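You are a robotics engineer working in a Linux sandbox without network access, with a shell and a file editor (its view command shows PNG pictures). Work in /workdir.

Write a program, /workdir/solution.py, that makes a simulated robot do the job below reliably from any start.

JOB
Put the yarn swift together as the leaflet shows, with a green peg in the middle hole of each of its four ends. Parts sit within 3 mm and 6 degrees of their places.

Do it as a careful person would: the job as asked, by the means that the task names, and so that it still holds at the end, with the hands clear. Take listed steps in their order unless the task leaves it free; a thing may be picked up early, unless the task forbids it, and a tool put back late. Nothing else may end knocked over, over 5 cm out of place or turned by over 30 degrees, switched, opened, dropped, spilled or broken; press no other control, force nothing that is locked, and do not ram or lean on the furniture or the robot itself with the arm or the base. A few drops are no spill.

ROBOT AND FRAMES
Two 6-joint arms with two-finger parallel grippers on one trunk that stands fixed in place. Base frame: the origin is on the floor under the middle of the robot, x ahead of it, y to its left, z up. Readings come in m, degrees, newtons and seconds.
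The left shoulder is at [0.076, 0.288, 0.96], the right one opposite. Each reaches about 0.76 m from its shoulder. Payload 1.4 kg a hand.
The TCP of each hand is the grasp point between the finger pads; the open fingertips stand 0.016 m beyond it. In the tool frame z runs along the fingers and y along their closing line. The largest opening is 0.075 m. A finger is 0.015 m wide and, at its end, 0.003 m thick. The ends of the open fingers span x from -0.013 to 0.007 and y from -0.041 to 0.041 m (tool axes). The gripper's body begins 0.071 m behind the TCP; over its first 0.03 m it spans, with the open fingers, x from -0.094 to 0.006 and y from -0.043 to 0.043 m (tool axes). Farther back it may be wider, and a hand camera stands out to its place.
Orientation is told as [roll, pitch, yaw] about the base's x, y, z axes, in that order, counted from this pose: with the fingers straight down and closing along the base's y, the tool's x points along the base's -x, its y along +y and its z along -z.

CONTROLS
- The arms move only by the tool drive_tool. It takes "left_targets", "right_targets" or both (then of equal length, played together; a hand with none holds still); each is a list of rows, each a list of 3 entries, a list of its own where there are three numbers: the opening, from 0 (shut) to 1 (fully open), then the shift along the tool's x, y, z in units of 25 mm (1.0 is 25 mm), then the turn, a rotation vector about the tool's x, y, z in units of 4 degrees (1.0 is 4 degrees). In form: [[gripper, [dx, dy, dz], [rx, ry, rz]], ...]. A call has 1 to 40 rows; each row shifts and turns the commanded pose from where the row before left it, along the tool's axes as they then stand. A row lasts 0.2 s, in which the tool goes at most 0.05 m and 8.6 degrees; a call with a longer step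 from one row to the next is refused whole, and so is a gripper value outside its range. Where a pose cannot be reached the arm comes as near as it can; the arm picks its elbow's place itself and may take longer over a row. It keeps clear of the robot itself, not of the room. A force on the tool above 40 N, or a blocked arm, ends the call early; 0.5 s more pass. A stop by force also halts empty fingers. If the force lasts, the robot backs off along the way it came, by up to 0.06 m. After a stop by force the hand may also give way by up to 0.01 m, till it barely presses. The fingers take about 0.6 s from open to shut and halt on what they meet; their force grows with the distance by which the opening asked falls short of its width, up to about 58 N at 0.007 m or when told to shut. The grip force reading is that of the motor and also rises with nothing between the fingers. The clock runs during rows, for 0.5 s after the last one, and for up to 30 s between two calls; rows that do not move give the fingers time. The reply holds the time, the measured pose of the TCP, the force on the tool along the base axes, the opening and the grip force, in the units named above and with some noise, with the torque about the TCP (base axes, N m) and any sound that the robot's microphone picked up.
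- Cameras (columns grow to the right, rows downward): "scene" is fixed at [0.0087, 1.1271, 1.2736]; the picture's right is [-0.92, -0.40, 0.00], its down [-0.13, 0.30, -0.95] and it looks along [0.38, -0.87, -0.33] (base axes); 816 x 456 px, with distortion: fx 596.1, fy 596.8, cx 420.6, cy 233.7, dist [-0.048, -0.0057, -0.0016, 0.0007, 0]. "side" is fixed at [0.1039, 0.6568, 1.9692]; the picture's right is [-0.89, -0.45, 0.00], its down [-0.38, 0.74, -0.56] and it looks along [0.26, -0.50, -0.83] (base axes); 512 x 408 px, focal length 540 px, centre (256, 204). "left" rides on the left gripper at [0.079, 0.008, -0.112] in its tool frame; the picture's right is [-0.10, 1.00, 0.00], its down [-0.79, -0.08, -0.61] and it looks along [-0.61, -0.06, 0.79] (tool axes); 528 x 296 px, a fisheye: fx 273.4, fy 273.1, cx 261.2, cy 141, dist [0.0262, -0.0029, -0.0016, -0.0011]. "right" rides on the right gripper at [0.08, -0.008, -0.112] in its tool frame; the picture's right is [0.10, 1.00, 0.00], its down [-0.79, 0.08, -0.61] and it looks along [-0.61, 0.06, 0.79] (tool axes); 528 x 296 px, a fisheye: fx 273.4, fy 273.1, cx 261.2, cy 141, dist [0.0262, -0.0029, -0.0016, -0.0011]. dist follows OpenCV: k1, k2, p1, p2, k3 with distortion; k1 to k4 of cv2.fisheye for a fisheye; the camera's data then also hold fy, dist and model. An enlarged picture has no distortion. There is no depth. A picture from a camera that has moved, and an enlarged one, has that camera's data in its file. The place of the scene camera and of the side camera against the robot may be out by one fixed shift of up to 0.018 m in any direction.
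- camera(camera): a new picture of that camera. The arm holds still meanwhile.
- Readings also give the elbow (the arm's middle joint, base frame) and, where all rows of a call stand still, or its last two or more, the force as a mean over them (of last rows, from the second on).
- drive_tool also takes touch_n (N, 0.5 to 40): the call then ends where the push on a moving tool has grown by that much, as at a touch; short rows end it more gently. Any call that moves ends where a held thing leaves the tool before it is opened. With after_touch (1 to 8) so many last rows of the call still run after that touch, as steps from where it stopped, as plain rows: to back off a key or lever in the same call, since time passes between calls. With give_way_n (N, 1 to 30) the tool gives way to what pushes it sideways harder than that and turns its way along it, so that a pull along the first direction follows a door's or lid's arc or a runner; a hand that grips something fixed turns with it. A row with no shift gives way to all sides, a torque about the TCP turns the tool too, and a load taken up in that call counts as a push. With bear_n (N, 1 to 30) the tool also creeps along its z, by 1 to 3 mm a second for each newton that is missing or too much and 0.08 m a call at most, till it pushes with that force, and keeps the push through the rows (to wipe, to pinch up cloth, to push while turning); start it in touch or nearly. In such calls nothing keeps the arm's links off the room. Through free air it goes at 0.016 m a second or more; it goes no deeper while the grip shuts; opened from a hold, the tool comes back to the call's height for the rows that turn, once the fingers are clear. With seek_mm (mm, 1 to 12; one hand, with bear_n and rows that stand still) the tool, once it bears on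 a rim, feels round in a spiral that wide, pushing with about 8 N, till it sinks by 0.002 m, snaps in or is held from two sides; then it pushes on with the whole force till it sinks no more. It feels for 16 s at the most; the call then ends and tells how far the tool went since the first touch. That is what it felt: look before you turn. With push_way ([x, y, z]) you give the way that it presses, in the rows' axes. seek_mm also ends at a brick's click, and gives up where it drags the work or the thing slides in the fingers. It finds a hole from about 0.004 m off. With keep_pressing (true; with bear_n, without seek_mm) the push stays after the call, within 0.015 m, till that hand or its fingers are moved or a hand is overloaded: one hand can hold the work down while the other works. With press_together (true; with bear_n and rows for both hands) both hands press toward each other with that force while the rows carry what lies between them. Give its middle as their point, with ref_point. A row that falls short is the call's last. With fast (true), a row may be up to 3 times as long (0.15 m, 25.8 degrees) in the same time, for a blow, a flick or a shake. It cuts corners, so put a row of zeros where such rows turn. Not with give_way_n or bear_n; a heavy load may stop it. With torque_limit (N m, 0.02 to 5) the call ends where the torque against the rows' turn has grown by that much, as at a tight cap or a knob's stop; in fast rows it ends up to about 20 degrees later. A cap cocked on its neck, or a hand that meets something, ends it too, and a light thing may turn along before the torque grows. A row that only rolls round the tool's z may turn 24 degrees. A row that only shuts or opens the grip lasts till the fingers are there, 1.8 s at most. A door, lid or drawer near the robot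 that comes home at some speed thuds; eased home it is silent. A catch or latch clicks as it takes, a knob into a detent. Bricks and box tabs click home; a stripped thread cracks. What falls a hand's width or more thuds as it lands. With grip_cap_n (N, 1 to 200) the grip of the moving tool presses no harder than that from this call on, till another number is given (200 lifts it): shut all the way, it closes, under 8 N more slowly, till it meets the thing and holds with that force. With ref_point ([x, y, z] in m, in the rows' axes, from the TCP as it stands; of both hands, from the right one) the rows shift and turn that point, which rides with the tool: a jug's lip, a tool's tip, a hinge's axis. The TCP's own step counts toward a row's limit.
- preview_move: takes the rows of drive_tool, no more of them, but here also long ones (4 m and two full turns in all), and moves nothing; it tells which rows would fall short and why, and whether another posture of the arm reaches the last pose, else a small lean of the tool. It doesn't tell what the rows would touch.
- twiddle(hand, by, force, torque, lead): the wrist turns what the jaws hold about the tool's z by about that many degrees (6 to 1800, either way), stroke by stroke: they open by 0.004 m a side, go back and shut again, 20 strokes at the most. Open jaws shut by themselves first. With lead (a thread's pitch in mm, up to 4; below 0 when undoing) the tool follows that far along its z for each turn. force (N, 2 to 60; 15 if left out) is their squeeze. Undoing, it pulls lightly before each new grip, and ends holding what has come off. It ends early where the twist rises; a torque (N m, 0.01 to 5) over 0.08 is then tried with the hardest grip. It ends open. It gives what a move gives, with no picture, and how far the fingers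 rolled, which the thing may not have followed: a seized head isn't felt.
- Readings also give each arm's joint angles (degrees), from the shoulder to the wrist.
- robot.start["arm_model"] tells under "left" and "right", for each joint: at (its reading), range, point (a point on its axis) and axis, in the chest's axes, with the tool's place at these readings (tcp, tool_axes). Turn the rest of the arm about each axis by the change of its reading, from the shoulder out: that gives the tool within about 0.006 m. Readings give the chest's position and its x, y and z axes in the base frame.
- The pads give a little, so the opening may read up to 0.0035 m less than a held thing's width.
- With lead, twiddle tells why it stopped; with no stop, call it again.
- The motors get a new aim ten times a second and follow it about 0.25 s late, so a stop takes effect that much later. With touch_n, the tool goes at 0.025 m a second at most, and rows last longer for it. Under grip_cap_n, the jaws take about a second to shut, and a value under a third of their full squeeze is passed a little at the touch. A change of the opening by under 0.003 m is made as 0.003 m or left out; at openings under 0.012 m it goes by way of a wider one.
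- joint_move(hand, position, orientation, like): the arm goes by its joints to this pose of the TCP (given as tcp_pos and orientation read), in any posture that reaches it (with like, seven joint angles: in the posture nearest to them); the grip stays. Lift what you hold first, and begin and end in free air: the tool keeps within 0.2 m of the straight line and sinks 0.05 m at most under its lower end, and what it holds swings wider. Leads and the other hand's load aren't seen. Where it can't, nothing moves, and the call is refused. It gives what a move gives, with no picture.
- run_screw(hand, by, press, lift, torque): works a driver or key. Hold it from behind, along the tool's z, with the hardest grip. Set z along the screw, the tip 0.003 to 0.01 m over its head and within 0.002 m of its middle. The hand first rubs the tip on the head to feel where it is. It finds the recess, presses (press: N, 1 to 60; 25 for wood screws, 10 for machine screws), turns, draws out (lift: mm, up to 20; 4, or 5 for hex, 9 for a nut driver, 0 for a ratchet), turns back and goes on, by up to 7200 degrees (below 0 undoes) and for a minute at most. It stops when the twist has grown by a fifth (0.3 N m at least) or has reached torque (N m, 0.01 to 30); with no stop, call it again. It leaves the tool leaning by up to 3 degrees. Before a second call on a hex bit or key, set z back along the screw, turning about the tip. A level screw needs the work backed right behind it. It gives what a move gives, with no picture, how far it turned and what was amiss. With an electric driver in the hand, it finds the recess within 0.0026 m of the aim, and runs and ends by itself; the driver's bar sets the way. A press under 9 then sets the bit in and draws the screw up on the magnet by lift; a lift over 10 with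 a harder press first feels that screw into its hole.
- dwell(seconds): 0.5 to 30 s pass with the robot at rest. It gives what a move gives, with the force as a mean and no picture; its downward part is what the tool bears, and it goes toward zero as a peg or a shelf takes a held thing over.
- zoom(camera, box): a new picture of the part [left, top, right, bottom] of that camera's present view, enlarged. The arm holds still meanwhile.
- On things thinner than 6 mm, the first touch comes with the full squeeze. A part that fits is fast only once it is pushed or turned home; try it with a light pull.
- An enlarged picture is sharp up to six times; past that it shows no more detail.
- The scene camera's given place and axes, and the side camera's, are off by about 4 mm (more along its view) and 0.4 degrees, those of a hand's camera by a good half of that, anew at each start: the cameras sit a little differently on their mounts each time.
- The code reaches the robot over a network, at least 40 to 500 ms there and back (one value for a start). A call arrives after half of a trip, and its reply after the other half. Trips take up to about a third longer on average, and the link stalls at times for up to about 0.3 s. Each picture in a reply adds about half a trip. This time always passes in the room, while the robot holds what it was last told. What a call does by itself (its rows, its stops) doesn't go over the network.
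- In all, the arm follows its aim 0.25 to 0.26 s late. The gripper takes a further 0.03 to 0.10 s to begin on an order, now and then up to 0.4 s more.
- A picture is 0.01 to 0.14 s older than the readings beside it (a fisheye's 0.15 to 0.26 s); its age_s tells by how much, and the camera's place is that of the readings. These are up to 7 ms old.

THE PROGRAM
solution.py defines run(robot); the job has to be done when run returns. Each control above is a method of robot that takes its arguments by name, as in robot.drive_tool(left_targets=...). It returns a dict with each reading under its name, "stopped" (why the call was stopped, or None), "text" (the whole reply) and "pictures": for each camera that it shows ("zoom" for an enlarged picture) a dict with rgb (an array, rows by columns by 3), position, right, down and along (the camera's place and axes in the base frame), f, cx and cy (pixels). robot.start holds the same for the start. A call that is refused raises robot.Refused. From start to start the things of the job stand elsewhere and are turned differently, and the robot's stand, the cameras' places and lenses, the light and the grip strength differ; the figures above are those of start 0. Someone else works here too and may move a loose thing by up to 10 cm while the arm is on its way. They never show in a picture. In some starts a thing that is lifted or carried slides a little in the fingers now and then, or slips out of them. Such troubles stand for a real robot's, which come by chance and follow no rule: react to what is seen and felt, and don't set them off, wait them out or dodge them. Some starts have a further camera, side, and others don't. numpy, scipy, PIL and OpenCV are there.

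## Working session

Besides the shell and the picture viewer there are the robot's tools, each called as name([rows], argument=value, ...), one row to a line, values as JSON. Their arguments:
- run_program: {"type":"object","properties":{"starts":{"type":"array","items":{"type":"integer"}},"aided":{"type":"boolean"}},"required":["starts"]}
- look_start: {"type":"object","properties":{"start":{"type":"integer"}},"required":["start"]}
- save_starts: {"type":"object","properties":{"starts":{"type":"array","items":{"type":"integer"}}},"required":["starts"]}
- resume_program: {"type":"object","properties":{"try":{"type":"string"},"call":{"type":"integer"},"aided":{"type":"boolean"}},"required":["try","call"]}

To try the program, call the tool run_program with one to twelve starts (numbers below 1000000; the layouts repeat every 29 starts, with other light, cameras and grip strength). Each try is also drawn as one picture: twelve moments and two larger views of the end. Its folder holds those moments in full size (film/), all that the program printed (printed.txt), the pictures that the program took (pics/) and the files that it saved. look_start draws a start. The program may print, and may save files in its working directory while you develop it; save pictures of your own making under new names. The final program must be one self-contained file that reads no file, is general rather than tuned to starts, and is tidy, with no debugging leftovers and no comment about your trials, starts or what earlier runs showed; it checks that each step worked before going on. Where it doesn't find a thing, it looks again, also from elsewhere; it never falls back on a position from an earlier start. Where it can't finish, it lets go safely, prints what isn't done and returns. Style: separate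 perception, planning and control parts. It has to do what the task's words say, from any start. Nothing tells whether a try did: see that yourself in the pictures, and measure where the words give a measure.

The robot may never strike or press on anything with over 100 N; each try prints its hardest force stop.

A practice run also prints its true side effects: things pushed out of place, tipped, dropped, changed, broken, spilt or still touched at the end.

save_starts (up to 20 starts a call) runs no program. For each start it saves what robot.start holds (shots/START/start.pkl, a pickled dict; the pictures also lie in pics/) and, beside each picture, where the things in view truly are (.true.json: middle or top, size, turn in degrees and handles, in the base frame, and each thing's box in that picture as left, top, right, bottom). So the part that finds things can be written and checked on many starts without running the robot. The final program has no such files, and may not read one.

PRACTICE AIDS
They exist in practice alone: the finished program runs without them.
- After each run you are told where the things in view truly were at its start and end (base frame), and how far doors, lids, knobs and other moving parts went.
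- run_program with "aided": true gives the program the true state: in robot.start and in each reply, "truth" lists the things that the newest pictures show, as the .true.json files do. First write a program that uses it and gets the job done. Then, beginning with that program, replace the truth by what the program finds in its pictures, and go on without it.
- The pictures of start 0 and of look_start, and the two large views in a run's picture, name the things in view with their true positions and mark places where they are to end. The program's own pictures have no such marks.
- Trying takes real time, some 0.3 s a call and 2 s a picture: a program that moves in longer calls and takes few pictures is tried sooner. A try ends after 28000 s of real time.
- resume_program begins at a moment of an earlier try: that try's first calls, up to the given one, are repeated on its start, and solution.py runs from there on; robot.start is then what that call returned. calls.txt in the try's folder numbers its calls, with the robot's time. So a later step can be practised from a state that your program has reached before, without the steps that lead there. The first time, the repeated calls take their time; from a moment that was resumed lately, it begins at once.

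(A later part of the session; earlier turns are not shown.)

```bash
cd /workdir; grep -v "nudge\|jaw" $(ls -d runs/*_start10 | tail -1)/trace.txt | cut -c1-220
```

```text
  #4 l ba94 p299 ft99 lo99 up99 p399 W[-1 -1]
X 4 over  b350,-62 a0/-97/0 a0/-8/0 p0/-33/0 p0/-35/0 p0/-18/0
  #6 l ba80 ft99 lo99 up99 p399 W[-2 -1]
X 6 over  b350,-62 a0/-97/0 a0/-8/0 p0/-33/0 p0/-35/0 p0/-18/0
  #8 l ba97 p199 ft99 lo99 up97 p399 W[-1 -1]
  #10 l ba96 p187 ft99 lo98 up96 W[-1 -1]
  #12 l ba94 ft99 lo98 up98 W[-1 -1]
X 12 touch  b350,-62 a0/-97/0 a0/-8/0 p0/-33/0 p0/-35/0 p0/-18/0
X 13 clamped 435.1 b350,-62 a0/-97/0 a0/-8/0 p0/-33/0 p0/-35/0 p0/-18/0 l[-2 3 13] r[0 -0 0]
  #14 l ba87 ft93 lo97 up98 W[-2 0]
X hand off [-2.9 -0.4 0.5][0.2 -0.3 -0.1]
  #17 r p299 ft76 lo94 up88 W[-2 0]
X 17 above  b350,-62 a0/-98/0 a0/-8/0 p0/-33/0 p0/-35/0 p0/-18/0
X 20 press 8.0 at -4.4 445.2 b350,-62 a0/-98/0 a0/-8/0 p0/-33/0 p1/-35/0 p0/-18/0 l[-3 3 11] r[-0 0 3]
X 21 snap 1 446.2 b350,-62 a0/-98/0 a0/-8/0 p0/-33/0 p0/-35/0 p0/-18/0 l[-3 2 12] r[1 1 0]
X 22   wait 447.4 b350,-62 a0/-98/0 a0/-8/0 p0/-33/0 p0/-35/0 p0/-18/0 l[-3 3 12] r[-0 -0 -0]
X 23   wait 448.5 b350,-62 a0/-98/0 a0/-8/0 p0/-33/0 p0/-35/0 p0/-18/0 l[-3 3 13] r[-0 1 -0]
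X 26 press 12.0 at -5.7 452.8 b351,-62 a0/-98/1 a0/-8/1 p0/-33/1 p2/-35/1 p0/-18/1 l[-3 3 13] r[-2 -0 5]
X 27 snap 1 453.8 b351,-62 a0/-98/0 a0/-8/0 p0/-33/0 p0/-36/0 p0/-18/0 l[-3 3 12] r[1 0 -1]
X 28   wait 454.9 b351,-62 a0/-98/0 a0/-8/0 p0/-33/0 p0/-36/0 p0/-18/0 l[-2 3 12] r[-1 -0 0]
X 29   wait 456.0 b351,-62 a0/-98/0 a0/-8/0 p0/-33/0 p0/-36/0 p0/-18/0 l[-4 2 11] r[-1 1 -0]
X 32 press 16.0 at -7.6 460.5 b351,-62 a1/-98/2 a0/-8/2 p0/-34/2 p4/-36/2 p1/-18/2 l[-4 4 14] r[-2 -1 6]
X 33 snap 1 461.5 b353,-64 a0/-107/2 a0/-17/1 p2/-53/2 p5/-74/4 p0/-73/4 l[-0 1 6] r[1 0 -0]
X 34   wait 462.6 b355,-65 a0/-120/2 a1/-31/0 p2/-64/3 p-1/-109/3 p4/-87/2 l[2 -2 6] r[1 1 0]
X 35   wait 463.7 b365,-72 a0/-107/1 a1/-17/1 p-1/-51/1 p-1/-96/5 p3/-88/2 l[-3 4 12] r[-0 0 -1]
   !! 36 heard: thud
   !! 36 stopped in row 2 (left hand): the force on the tool passed its limit at 40 N (the readings are from after the stop); the commanded pose is now the measured one
SAID Not finished: the right hand was stopped (stopped in row 2 (left hand): the force on the tool passed its limit at 40 N (the readings are from after the stop); the commanded pose is now the measured one).
END real 199s cpu 4s calls 36
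```

```bash
cd /workdir; for s in 1 6 9 10 12; do echo $s; grep "^STEP" runs/027_start$s/trace.txt | grep -E "peg|arm" | cut -c1-70; done
```

```text
1
STEP lower arm #294 seat [0.401 -0.014 0.779] yaw -73 errors [0.2 -0.4
STEP upper arm #421 seat [0.392 0.009 0.780] yaw 16 errors [-0.1 -0.3 
STEP third peg #478 seat [0.364 0.106 0.788] yaw -74 errors [0.0 -0.4 
STEP second peg #522 seat [0.495 0.027 0.788] yaw 9 errors [-0.0 -0.4 
STEP fourth peg #556 seat [0.291 -0.018 0.788] yaw 17 errors [-0.0 -0.
STEP first peg #604 seat [0.421 -0.088 0.788] yaw -74 errors [-0.0 -0.
STEP second peg #685 seat [0.488 0.041 0.788] yaw 17 errors [-0.0 -0.4
6
STEP lower arm #119 seat [0.399 0.062 0.779] yaw 1 errors [-0.1 0.1 -0
STEP upper arm #157 seat [0.400 0.063 0.780] yaw 91 errors [-0.1 0.1 -
STEP second peg #183 seat [0.399 0.169 0.788] yaw 91 errors [-0.1 -0.0
STEP third peg #216 seat [0.505 0.071 0.789] yaw 4 errors [0.1 0.5 -0.
STEP first peg #301 seat [0.297 0.058 0.788] yaw 2 errors [0.1 0.5 -0.
STEP fourth peg #362 seat [0.404 -0.045 0.788] yaw 91 errors [-0.1 0.5
STEP second peg #426 seat [0.399 0.166 0.788] yaw 92 errors [-0.1 0.5 
9
STEP lower arm #139 seat [0.423 0.016 0.779] yaw -75 errors [0.1 0.2 0
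STEP upper arm #172 seat [0.422 0.016 0.779] yaw 16 errors [0.1 0.1 0.
STEP third peg #210 seat [0.393 0.116 0.788] yaw -74 errors [0.2 0.1 0
STEP fourth peg #239 seat [0.522 0.045 0.788] yaw 16 errors [0.1 0.1 0
STEP first peg #300 seat [0.321 -0.010 0.788] yaw 16 errors [0.1 0.1 0
STEP second peg #348 seat [0.448 -0.097 0.788] yaw -75 errors [0.1 0.1
10
STEP lower arm #98 seat [0.348 -0.064 0.779] yaw 82 errors [-0.5 0.3 0
STEP upper arm #126 seat [0.349 -0.062 0.780] yaw 173 errors [-0.6 0.2
STEP first peg #158 seat [0.362 0.040 0.788] yaw 83 errors [-0.6 0.3 0
STEP third peg #213 seat [0.244 -0.051 0.789] yaw 173 errors [-0.5 0.3
STEP second peg #246 seat [0.453 -0.077 0.787] yaw 173 errors [-0.5 0.
STEP fourth peg #280 seat [0.336 -0.168 0.788] yaw 83 errors [-0.6 0.3
12
STEP lower arm #104 seat [0.436 0.036 0.779] yaw 10 errors [-0.2 -0.0 
STEP upper arm #134 seat [0.435 0.035 0.780] yaw 100 errors [-0.2 -0.0
STEP second peg #162 seat [0.417 0.138 0.788] yaw 100 errors [-0.2 -0.
STEP third peg #206 seat [0.540 0.056 0.788] yaw 12 errors [-0.2 -0.1 
STEP first peg #243 seat [0.333 0.024 0.788] yaw 10 errors [-0.1 -0.1 
STEP fourth peg #351 seat [0.453 -0.061 0.788] yaw 100 errors [-0.1 -0
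STEP second peg #570 seat [0.503 0.047 0.787] yaw 6 errors [-0.1 -0.1 
```

```bash
cd /workdir && ls && wc -l src/*.py dev/*.py && cat build.sh && cat src/a_geometry.py
```

```text
bak
build.sh
dev
pics
runs
shots
solution.py
src
start0
summ.py
   403 src/a_geometry.py
   727 src/b_perception.py
   174 src/c_planning.py
   132 src/d_control.py
   487 src/e_job.py
    32 dev/bias.py
     9 dev/c2.py
    21 dev/col.py
    17 dev/common.py
    10 dev/crop.py
    16 dev/e1.py
    15 dev/e10.py
    19 dev/e2.py
    18 dev/e3.py
    39 dev/e4.py
    12 dev/e5.py
    11 dev/e6.py
    13 dev/e7.py
    13 dev/e8.py
    16 dev/e9.py
    69 dev/fit0.py
    25 dev/fr.py
    20 dev/fr2.py
    29 dev/kin0.py
    58 dev/lib0.py
    12 dev/lint.py
    14 dev/mont.py
    36 dev/p_friction.py
    30 dev/p_noise.py
    20 dev/p_release.py
    29 dev/pg.py
    29 dev/pg2.py
    19 dev/play.py
     7 dev/play2.py
     7 dev/play3.py
    11 dev/play4.py
     8 dev/play5.py
    11 dev/plot.py
    21 dev/rat.py
    38 dev/relook.py
    37 dev/relook_old.py
    39 dev/replay.py
     5 dev/resume.py
    49 dev/slam.py
    19 dev/sm.py
    26 dev/t1.py
    36 dev/t10.py
    41 dev/t2.py
    10 dev/t20.py
    15 dev/t21.py
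    31 dev/t22.py
    20 dev/t23.py
     7 dev/t24.py
    26 dev/t25.py
    24 dev/t3.py
    11 dev/t30.py
     7 dev/t31.py
    29 dev/t4.py
    35 dev/t5.py
     5 dev/t6.py
    23 dev/t7.py
     8 dev/t8.py
    17 dev/t9.py
     6 dev/tru.py
    46 dev/truecam.py
    16 dev/x1.py
    31 dev/x2.py
    12 dev/x_base.py
    19 dev/x_calib.py
    98 dev/z_debug.py
  3425 total
#!/bin/sh
# build.sh [final]
cd /workdir; cat src/[a-z]_*.py > solution.py
[ "$1" = final ] || cat dev/z_debug.py >> solution.py
python3 -c "import ast;ast.parse(open('/workdir/solution.py').read())"
"""Builds the yarn swift: base, cross foot, bearing disc, two arms, four pegs.

Every part is located by fitting its edge model to a hand camera's picture. The part in
the hand and the place where it belongs are measured in the same picture, so the arm's own
errors drop out. Lengths are in metres, angles in degrees unless a name says otherwise.
"""
import copy
import itertools
from dataclasses import dataclass, field, replace

import cv2
import numpy as np
from scipy.linalg import block_diag
from scipy.spatial.transform import Rotation

# ======================================================================================
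# Geometry
# ======================================================================================

UP = np.array([0.0, 0.0, 1.0])
FINGERS_DOWN = np.diag([-1.0, 1.0, -1.0])


def rigid(rotation=np.eye(3), position=(0.0, 0.0, 0.0)):
    pose = np.eye(4)
    pose[:3, :3], pose[:3, 3] = rotation, position
    return pose


def inverse(pose):
    return np.linalg.inv(pose)


def carry(pose, points):
    """The points, given in the pose's frame, in the frame that the pose is given in."""
    return np.asarray(points, float) @ pose[:3, :3].T + pose[:3, 3]


def shift(x=0.0, y=0.0, z=0.0):
    return rigid(position=(x, y, z))


def turn(axis, degrees):
    vector = np.zeros(3)
    vector["xyz".index(axis)] = np.radians(degrees)
    return rigid(cv2.Rodrigues(vector)[0])


def twist(vector):
    """The pose made of a shift (first three entries) and a rotation vector in radians."""
    return rigid(cv2.Rodrigues(np.asarray(vector[3:], float))[0], vector[:3])


def untwist(pose):
    return np.r_[pose[:3, 3], Rotation.from_matrix(pose[:3, :3]).as_rotvec()]


def swayed(pivot, vector):
    """The motion that shifts the pivot and turns about it, along the room's axes."""
    return shift(*pivot) @ twist(vector) @ shift(*-pivot)


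def sway_between(first, second):
    return np.r_[second[:3, 3] - first[:3, 3], untwist(second @ inverse(first))[3:]]


def level(x, y, z, yaw=0.0):
    return shift(x, y, z) @ turn("z", yaw)


def raised(pose, height):
    return shift(z=height) @ pose


def pointing(tilt):
    """A tool frame whose fingers lean from straight down toward +x by tilt."""
    return turn("y", -tilt) @ rigid(FINGERS_DOWN)


def yaw_of(pose):
    return np.degrees(np.arctan2(pose[1, 0], pose[0, 0]))


def lean_of(pose):
    """The angle between the pose's z axis and the vertical, either way up."""
    return np.degrees(np.arccos(min(1.0, abs(pose[2, 2]))))


def wrap(angle, period=360.0):
    return (angle + period / 2) % period - period / 2


def unit(vectors):
    vectors = np.asarray(vectors, float)
    return vectors / (np.linalg.norm(vectors, axis=-1, keepdims=True) + 1e-12)


def apart(first, second):
    """Distance and angle between two poses."""
    step = untwist(inverse(first) @ second)
    return np.linalg.norm(step[:3]), np.degrees(np.linalg.norm(step[3:]))


def spread(xy, z, lean, yaw):
    """Standard deviations of a pose, from millimetres and degrees."""
    return np.r_[np.r_[np.ones(2) * xy, z] / 1000, np.radians(np.r_[np.ones(2) * lean, yaw])]


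# ======================================================================================
# The robot
# ======================================================================================

ARM_ROOT = {"left": np.array([0.06, 0.3, 0.96]), "right": np.array([0.06, -0.3, 0.96])}
SHOULDER_OUT, UPPER_ARM, FOREARM, WRIST_DROP = 0.02, 0.264, (0.245, 0.06), 0.074
TCP_FROM_WRIST = np.array([-0.044, 0.0, -0.1662])
JOINT_RANGE = np.array([[-140, 140], [-48, 118], [16, 175], [-88, 88], [-88, 88], [-118, 118]])
JOINT_STIFFNESS = np.array([160, 160, 160, 30, 30, 30])     # newton metres a radian
FULL_OPENING = 0.075


def forward(side, joints):
    """The tool pose at these joint angles: swing, shoulder, elbow, pitch, roll, twist."""
    swing, shoulder, elbow, pitch, roll, spin = joints
    return (level(*ARM_ROOT[side], swing) @ shift(SHOULDER_OUT) @ turn("y", shoulder)
            @ shift(z=UPPER_ARM) @ turn("y", elbow - 90) @ shift(FOREARM[0], 0, FOREARM[1])
            @ turn("y", pitch - 90) @ shift(z=-WRIST_DROP) @ turn("x", roll) @ turn("z", spin)
            @ rigid(FINGERS_DOWN, TCP_FROM_WRIST))


def joints_of(side, poses):
    """Joint angles for one or many tool poses, and how far each is from a stretched arm."""
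    hand = poses[..., :3, :3] @ FINGERS_DOWN
    wrist = poses[..., :3, 3] - hand @ TCP_FROM_WRIST - ARM_ROOT[side]
    swing = np.arctan2(wrist[..., 1], wrist[..., 0])
    c, s = np.cos(swing), np.sin(swing)
    outward = c[..., None] * hand[..., 0, :] + s[..., None] * hand[..., 1, :]
    across = c[..., None] * hand[..., 1, :] - s[..., None] * hand[..., 0, :]
    slope = np.arctan2(outward[..., 2], hand[..., 2, 2])
    roll = np.arcsin(np.clip(-across[..., 2], -1, 1))
    spin = np.arctan2(across[..., 0], across[..., 1])
    out = np.hypot(wrist[..., 0], wrist[..., 1]) - SHOULDER_OUT + WRIST_DROP * np.sin(slope)
    up = wrist[..., 2] + WRIST_DROP * np.cos(slope)
    span, forearm = np.hypot(out, up), np.hypot(*FOREARM)
    bend = np.arccos(np.clip((span**2 - UPPER_ARM**2 - forearm**2) / (2 * UPPER_ARM * forearm), -1, 1))
    shoulder = np.arctan2(out, up) - np.arctan2(forearm * np.sin(bend), UPPER_ARM + forearm * np.cos(bend))
    elbow = bend + np.arctan2(FOREARM[1], FOREARM[0])
    joints = np.stack([swing, shoulder, elbow, np.pi + slope - shoulder - elbow, roll, spin], axis=-1)
    return np.degrees(joints), UPPER_ARM + forearm - span


class ArmModel:
    """An arm's kinematics and its errors (degrees and millimetres), as far as its camera has revealed them.

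    Joint offsets and shifts of tool and base last; a small sway of the tool comes and goes with the posture.
    """
    OFFSETS, TOOL, BASE, SWAY = slice(0, 6), slice(6, 9), slice(9, 12), slice(12, 18)

    def __init__(self, side):
        self.side, self.errors = side, np.zeros(18)

    def _parts(self, errors):
        sway = twist(errors[self.SWAY] * spread(1, 1, 1, 1))
        return errors[self.OFFSETS], shift(*errors[self.TOOL] / 1000), sway[:3, :3], sway[:3, 3] + errors[self.BASE] / 1000

    def true_pose(self, read, change=0.0):
        offsets, tool, rotation, displacement = self._parts(self.errors + change)
        pose = forward(self.side, joints_of(self.side, read)[0] + offsets) @ tool
        return rigid(rotation @ pose[:3, :3], pose[:3, 3] + displacement)

    def read_joints(self, poses):
        offsets, tool, rotation, displacement = self._parts(self.errors)
        poses = np.array(poses)
        poses[..., :3, :3], poses[..., :3, 3] = rotation.T @ poses[..., :3, :3], poses[..., :3, 3] - displacement
        joints, slack = joints_of(self.side, poses @ inverse(tool))
        return joints - offsets, slack

    def read_pose(self, pose):
        return forward(self.side, self.read_joints(pose)[0])

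    def joint_errors(self, read):
        """By how much the true joint angles differ from their readings at this pose."""
        return joints_of(self.side, self.true_pose(read))[0] - joints_of(self.side, read)[0]

    def margin(self, poses):
        """The room left at each pose, true or as read: degrees to a joint's stop, or millimetres of stretch."""
        joints, slack = (np.array(both) for both in zip(self.read_joints(poses), joints_of(self.side, poses)))
        room = np.minimum(joints - JOINT_RANGE[:, 0], JOINT_RANGE[:, 1] - joints)
        return np.minimum(room.min(axis=-1), 1000 * slack).min(axis=0)

    def sensitivity(self, read):
        """How the tool's true pose changes with each of the errors."""
        pose, steps = self.true_pose(read), np.eye(len(self.errors))
        return np.array([sway_between(pose, self.true_pose(read, 0.01 * step)) / 0.01 for step in steps]).T


# A finger's cross-sections along the tool's z: (z, rear x, front x, thickness).
FINGER_SECTIONS = [(0.016, -0.013, 0.005, 0.003), (0.0, -0.022, 0.006, 0.007),
                   (-0.02, -0.036, 0.006, 0.014), (-0.058, -0.08, 0.006, 0.029),
                   (-0.075, -0.094, 0.006, 0.029)]
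PALM = ((-0.094, -0.048, -0.2), (0.006, 0.048, -0.064))


def corners(low, high):
    return np.array(list(itertools.product(*zip(low, high))), float)


def gripper_hulls(opening):
    """Convex pieces of the gripper in the tool frame, each as its corner points."""
    hulls = [corners(*PALM)]
    for sign in (-1, 1):
        rings = [[(x, sign * (opening / 2 + y), z) for x in (rear, front) for y in (0, thick)]
                 for z, rear, front, thick in FINGER_SECTIONS]
        hulls += [np.array(a + b) for a, b in zip(rings, rings[1:])]
    return hulls


def gripper_points(opening):
    """Points on the fingers, and on the palm, wrist and camera, in the tool frame."""
    z, rear, front, thick = np.array(FINGER_SECTIONS[::-1]).T
    fingers = [(x, sign * (opening / 2 + y), height)
               for height in np.arange(0.016, -0.07, -0.006) for sign in (-1, 1)
               for x in np.linspace(np.interp(height, z, rear), np.interp(height, z, front), 5)
               for y in (0, np.interp(height, z, thick))]
    palm = itertools.product(np.linspace(-0.094, 0.006, 7), np.linspace(-0.048, 0.048, 7),
                             np.linspace(-0.27, -0.064, 10))
    camera = itertools.product(np.linspace(0.02, 0.096, 6), (-0.022, 0, 0.022), (-0.128, -0.112, -0.096))
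    return np.array(fingers), np.array(list(palm) + list(camera))


# ======================================================================================
# The parts
# ======================================================================================

TABLE = 0.74
BAR_WIDTH, BAR_HEIGHT, NOTCH_WIDTH, NOTCH_BEVEL = 0.034, 0.018, 0.0346, 0.0015
FOOT_LENGTH, ARM_LENGTH = 0.24, 0.32
BORE_RADIUS, HOLE_RADIUS, HOLE_OFFSETS = 0.0053, 0.005, (0.07, 0.105, 0.14)
PIN_RADIUS, PIN_TOP, PIN_BEVEL = 0.005, 0.051, 0.002
DISC_RADIUS, DISC_HEIGHT, DISC_BEVEL = 0.024, 0.012, 0.001
PEG_RADIUS, PEG_LENGTH, TENON_RADIUS, TENON_LENGTH = 0.0079, 0.085, 0.0048, 0.017
BOARD_SIZE, RAIL_TOP, SOCKET_TOP = (0.33, 0.25, 0.006), 0.014, 0.024

WOOD, DARK, GREEN, WHITE, SLATE, STEEL = range(6)
EDGE = np.dtype([("point", float, 3), ("tangent", float, 3), ("face", float, 3),
                 ("other_face", float, 3), ("colour", int), ("hole", bool), ("kind", int)])


def edge_samples(points, tangents, face, other_face, colour, hole=False):
    """Points along an edge between two faces; edges between like faces are of one kind."""
    samples = np.zeros(len(points), EDGE)
    for name, value in zip(EDGE.names, (points, tangents, face, other_face, colour, hole)):
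        samples[name] = value
    samples["kind"] = hash((colour, *np.round(np.r_[samples["face"][0], samples["other_face"][0]], 2)))
    return samples


def straight_edge(start, end, face, other_face, colour, spacing=0.002):
    start, run = np.asarray(start, float), np.subtract(end, start)
    count = max(1, round(np.linalg.norm(run) / spacing))
    shares = (np.arange(count)[:, None] + 0.5) / count
    return edge_samples(start + shares * run, unit(run), face, other_face, colour)


def round_edge(centre, radius, face, other_face, colour, hole=False):
    """A circle about z; each of its two faces is given as (radial, axial) normal."""
    count = int(np.clip(radius / (0.00015 if colour == GREEN else 0.00025), 20, 72))
    angles = (np.arange(count) + 0.5) * 2 * np.pi / count
    radial = np.c_[np.cos(angles), np.sin(angles), 0 * angles]
    normals = [unit(out * radial + up * UP) for out, up in (face, other_face)]
    return edge_samples(centre + radius * radial, np.cross(UP, radial), *normals, colour, hole)


def hole_rims(x, radius, bottom, top, colour):
    return [round_edge((x, 0, z), radius, (0, way), (-1, 0), colour, hole=True)
            for z, way in ((bottom, -1), (top, 1))]


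@dataclass(eq=False)
class Shape:
    """Sharp edges, and the solids (boxes, and cylinders about z) that a part is made of."""
    colour: int
    edges: np.ndarray
    boxes: list = field(default_factory=list)        # (low corner, high corner)
    cylinders: list = field(default_factory=list)    # (radius, bottom, top, colour)

    def bounds(self):
        return self.edges["point"].min(axis=0), self.edges["point"].max(axis=0)

    def outline(self, eye):
        """The edges, with the lines at which the cylinders curve out of sight."""
        pieces, distance = [self.edges], np.hypot(eye[0], eye[1])
        toward = unit([eye[0], eye[1], 0.0])
        for (radius, bottom, top, colour), sign in itertools.product(self.cylinders, (-1, 1)):
            if distance > radius:
                share = radius / distance
                out = share * toward + sign * np.sqrt(1 - share**2) * np.cross(UP, toward)
                pieces.append(straight_edge(radius * out + bottom * UP, radius * out + top * UP,
                                            unit(out + 0.2 * toward), unit(out - 0.2 * toward),
                                            colour, spacing=0.001))
        return np.concatenate(pieces)

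    def distance(self, points):
        """How far each point is from the part; below zero inside it."""
        gaps = [np.maximum(low - points, points - high) for low, high in self.boxes]
        gaps += [np.c_[np.hypot(points[:, 0], points[:, 1]) - radius,
                       np.maximum(bottom - points[:, 2], points[:, 2] - top)]
                 for radius, bottom, top, _ in self.cylinders]
        return np.min([np.linalg.norm(np.maximum(gap, 0), axis=1) + np.minimum(gap.max(axis=1), 0)
                       for gap in gaps], axis=0)

    def hides(self, points, eye):
        """Whether the sight line from each point to the eye passes through the part."""
        rays = eye - points
        rays[abs(rays) < 1e-9] = 1e-9
        hidden = np.zeros(len(points), bool)
        for low, high in self.boxes:
            a, b = (low - points) / rays, (high - points) / rays
            enter, leave = np.minimum(a, b).max(axis=1), np.maximum(a, b).min(axis=1)
            hidden |= (leave > np.maximum(enter, 0)) & (enter < 1)
        for radius, bottom, top, _ in self.cylinders:
            square = (rays[:, :2]**2).sum(axis=1)
            middle = -(points[:, :2] * rays[:, :2]).sum(axis=1) / square
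            half = middle**2 - ((points[:, :2]**2).sum(axis=1) - radius**2) / square
            root = np.sqrt(np.maximum(half, 0))
            a, b = (bottom - points[:, 2]) / rays[:, 2], (top - points[:, 2]) / rays[:, 2]
            enter = np.maximum(middle - root, np.minimum(a, b))
            leave = np.minimum(middle + root, np.maximum(a, b))
            hidden |= (half > 0) & (leave > np.maximum(enter, 0)) & (enter < 1)
        return hidden


def bar_shape(length, colour, notch_up, holes=(), pin=False):
    """A bar along x with a half-lap notch; the origin is the middle of the notch's floor."""
    w, h, n, b = BAR_WIDTH / 2, BAR_HEIGHT / 2, NOTCH_WIDTH / 2, NOTCH_BEVEL
    way, end = (1 if notch_up else -1), length / 2
    half = [(end, -h), (end, h), (n + b, h), (n, h - b), (n, 0)]
    profile = np.array([(x, 0, way * z) for x, z in half + [(-x, z) for x, z in half[::-1]]])
    runs = np.roll(profile, -1, axis=0) - profile
    normals = way * unit(np.cross((0, 1, 0), runs))
    edges, side = [], np.array([0, w, 0])
    for i, (point, run, normal) in enumerate(zip(profile, runs, normals)):
        edges += [straight_edge(point + s * side, point + run + s * side, normal, (0, s, 0), colour)
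                  for s in (-1, 1)]
        if point[2] != 0:
            edges.append(straight_edge(point - side, point + side, normals[i - 1], normal, colour))
    for x in holes:
        edges += hole_rims(x, HOLE_RADIUS, -h, h, colour) + hole_rims(-x, HOLE_RADIUS, -h, h, colour)
    cylinders = []
    if pin:
        cylinders = [(PIN_RADIUS, 0.0, PIN_TOP - PIN_BEVEL, STEEL)]
        edges += [round_edge((0, 0, PIN_TOP - PIN_BEVEL), PIN_RADIUS, (1, 1), (1, 0), STEEL),
                  round_edge((0, 0, PIN_TOP), PIN_RADIUS - PIN_BEVEL, (0, 1), (1, 1), STEEL)]
    else:
        edges += hole_rims(0.0, BORE_RADIUS, *sorted((0.0, -way * h)), colour)
    blocks = [(-end, end, -h, 0), (n + b, end, 0, h), (-end, -n - b, 0, h),
              (n, n + b, 0, h - b), (-n - b, -n, 0, h - b)]
    boxes = [(np.array([x0, -w, min(way * z0, way * z1)]), np.array([x1, w, max(way * z0, way * z1)]))
             for x0, x1, z0, z1 in blocks]
    return Shape(colour, np.concatenate(edges), boxes, cylinders)


def disc_shape():
    """The bearing disc about z; the origin is its middle."""
    h, b, edges = DISC_HEIGHT / 2, DISC_BEVEL, []
    for way in (-1, 1):
        edges += [round_edge((0, 0, way * h), DISC_RADIUS - b, (0, way), (1, way), WHITE),
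                  round_edge((0, 0, way * (h - b)), DISC_RADIUS, (1, way), (1, 0), WHITE),
                  round_edge((0, 0, way * (h - b)), BORE_RADIUS, (0, way), (-1, 0), WHITE, hole=True)]
    return Shape(WHITE, np.concatenate(edges), cylinders=[(DISC_RADIUS, b - h, h - b, WHITE)])


def peg_shape(tenon):
    """A peg along z; the origin is the middle of its shoulder, with the tenon below."""
    b, tip = 0.001, 0.0015
    edges = [round_edge((0, 0, PEG_LENGTH), PEG_RADIUS - b, (0, 1), (1, 1), GREEN),
             round_edge((0, 0, PEG_LENGTH - b), PEG_RADIUS, (1, 1), (1, 0), GREEN),
             round_edge((0, 0, 0), PEG_RADIUS, (0, -1), (1, 0), GREEN)]
    cylinders = [(PEG_RADIUS, 0.0, PEG_LENGTH - b, GREEN)]
    if tenon:
        edges += [round_edge((0, 0, tip - TENON_LENGTH), TENON_RADIUS, (1, -1), (1, 0), WOOD),
                  round_edge((0, 0, -TENON_LENGTH), TENON_RADIUS - tip, (0, -1), (1, -1), WOOD)]
        cylinders.append((TENON_RADIUS, tip - TENON_LENGTH, 0.0, WOOD))
    return Shape(GREEN, np.concatenate(edges), cylinders=cylinders)


def board_shape():
    """The slate-coloured top of a parts board; the origin is its middle."""
    x, y = BOARD_SIZE[0] / 2, BOARD_SIZE[1] / 2
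    ring = np.array([(x, y, 0), (-x, y, 0), (-x, -y, 0), (x, -y, 0)])
    edges = [straight_edge(a, b, UP, unit(0.1 * unit(a + b) - UP), SLATE, spacing=0.005)
             for a, b in zip(ring, np.roll(ring, -1, axis=0))]
    return Shape(SLATE, np.concatenate(edges), [(np.array([-x, -y, -BOARD_SIZE[2]]), np.array([x, y, -0.001]))])


BASE = bar_shape(FOOT_LENGTH, DARK, True, pin=True)
FOOT = bar_shape(FOOT_LENGTH, DARK, False)
LOWER_ARM = bar_shape(ARM_LENGTH, WOOD, True, HOLE_OFFSETS)
UPPER_ARM_BAR = bar_shape(ARM_LENGTH, WOOD, False, HOLE_OFFSETS)
DISC, BOARD = disc_shape(), board_shape()
PEG, SEATED_PEG = peg_shape(tenon=True), peg_shape(tenon=False)
PEGS_SWEEP = Shape(GREEN, SEATED_PEG.edges, cylinders=[(HOLE_OFFSETS[1] + PEG_RADIUS, 0.0, PEG_LENGTH, GREEN)])
```

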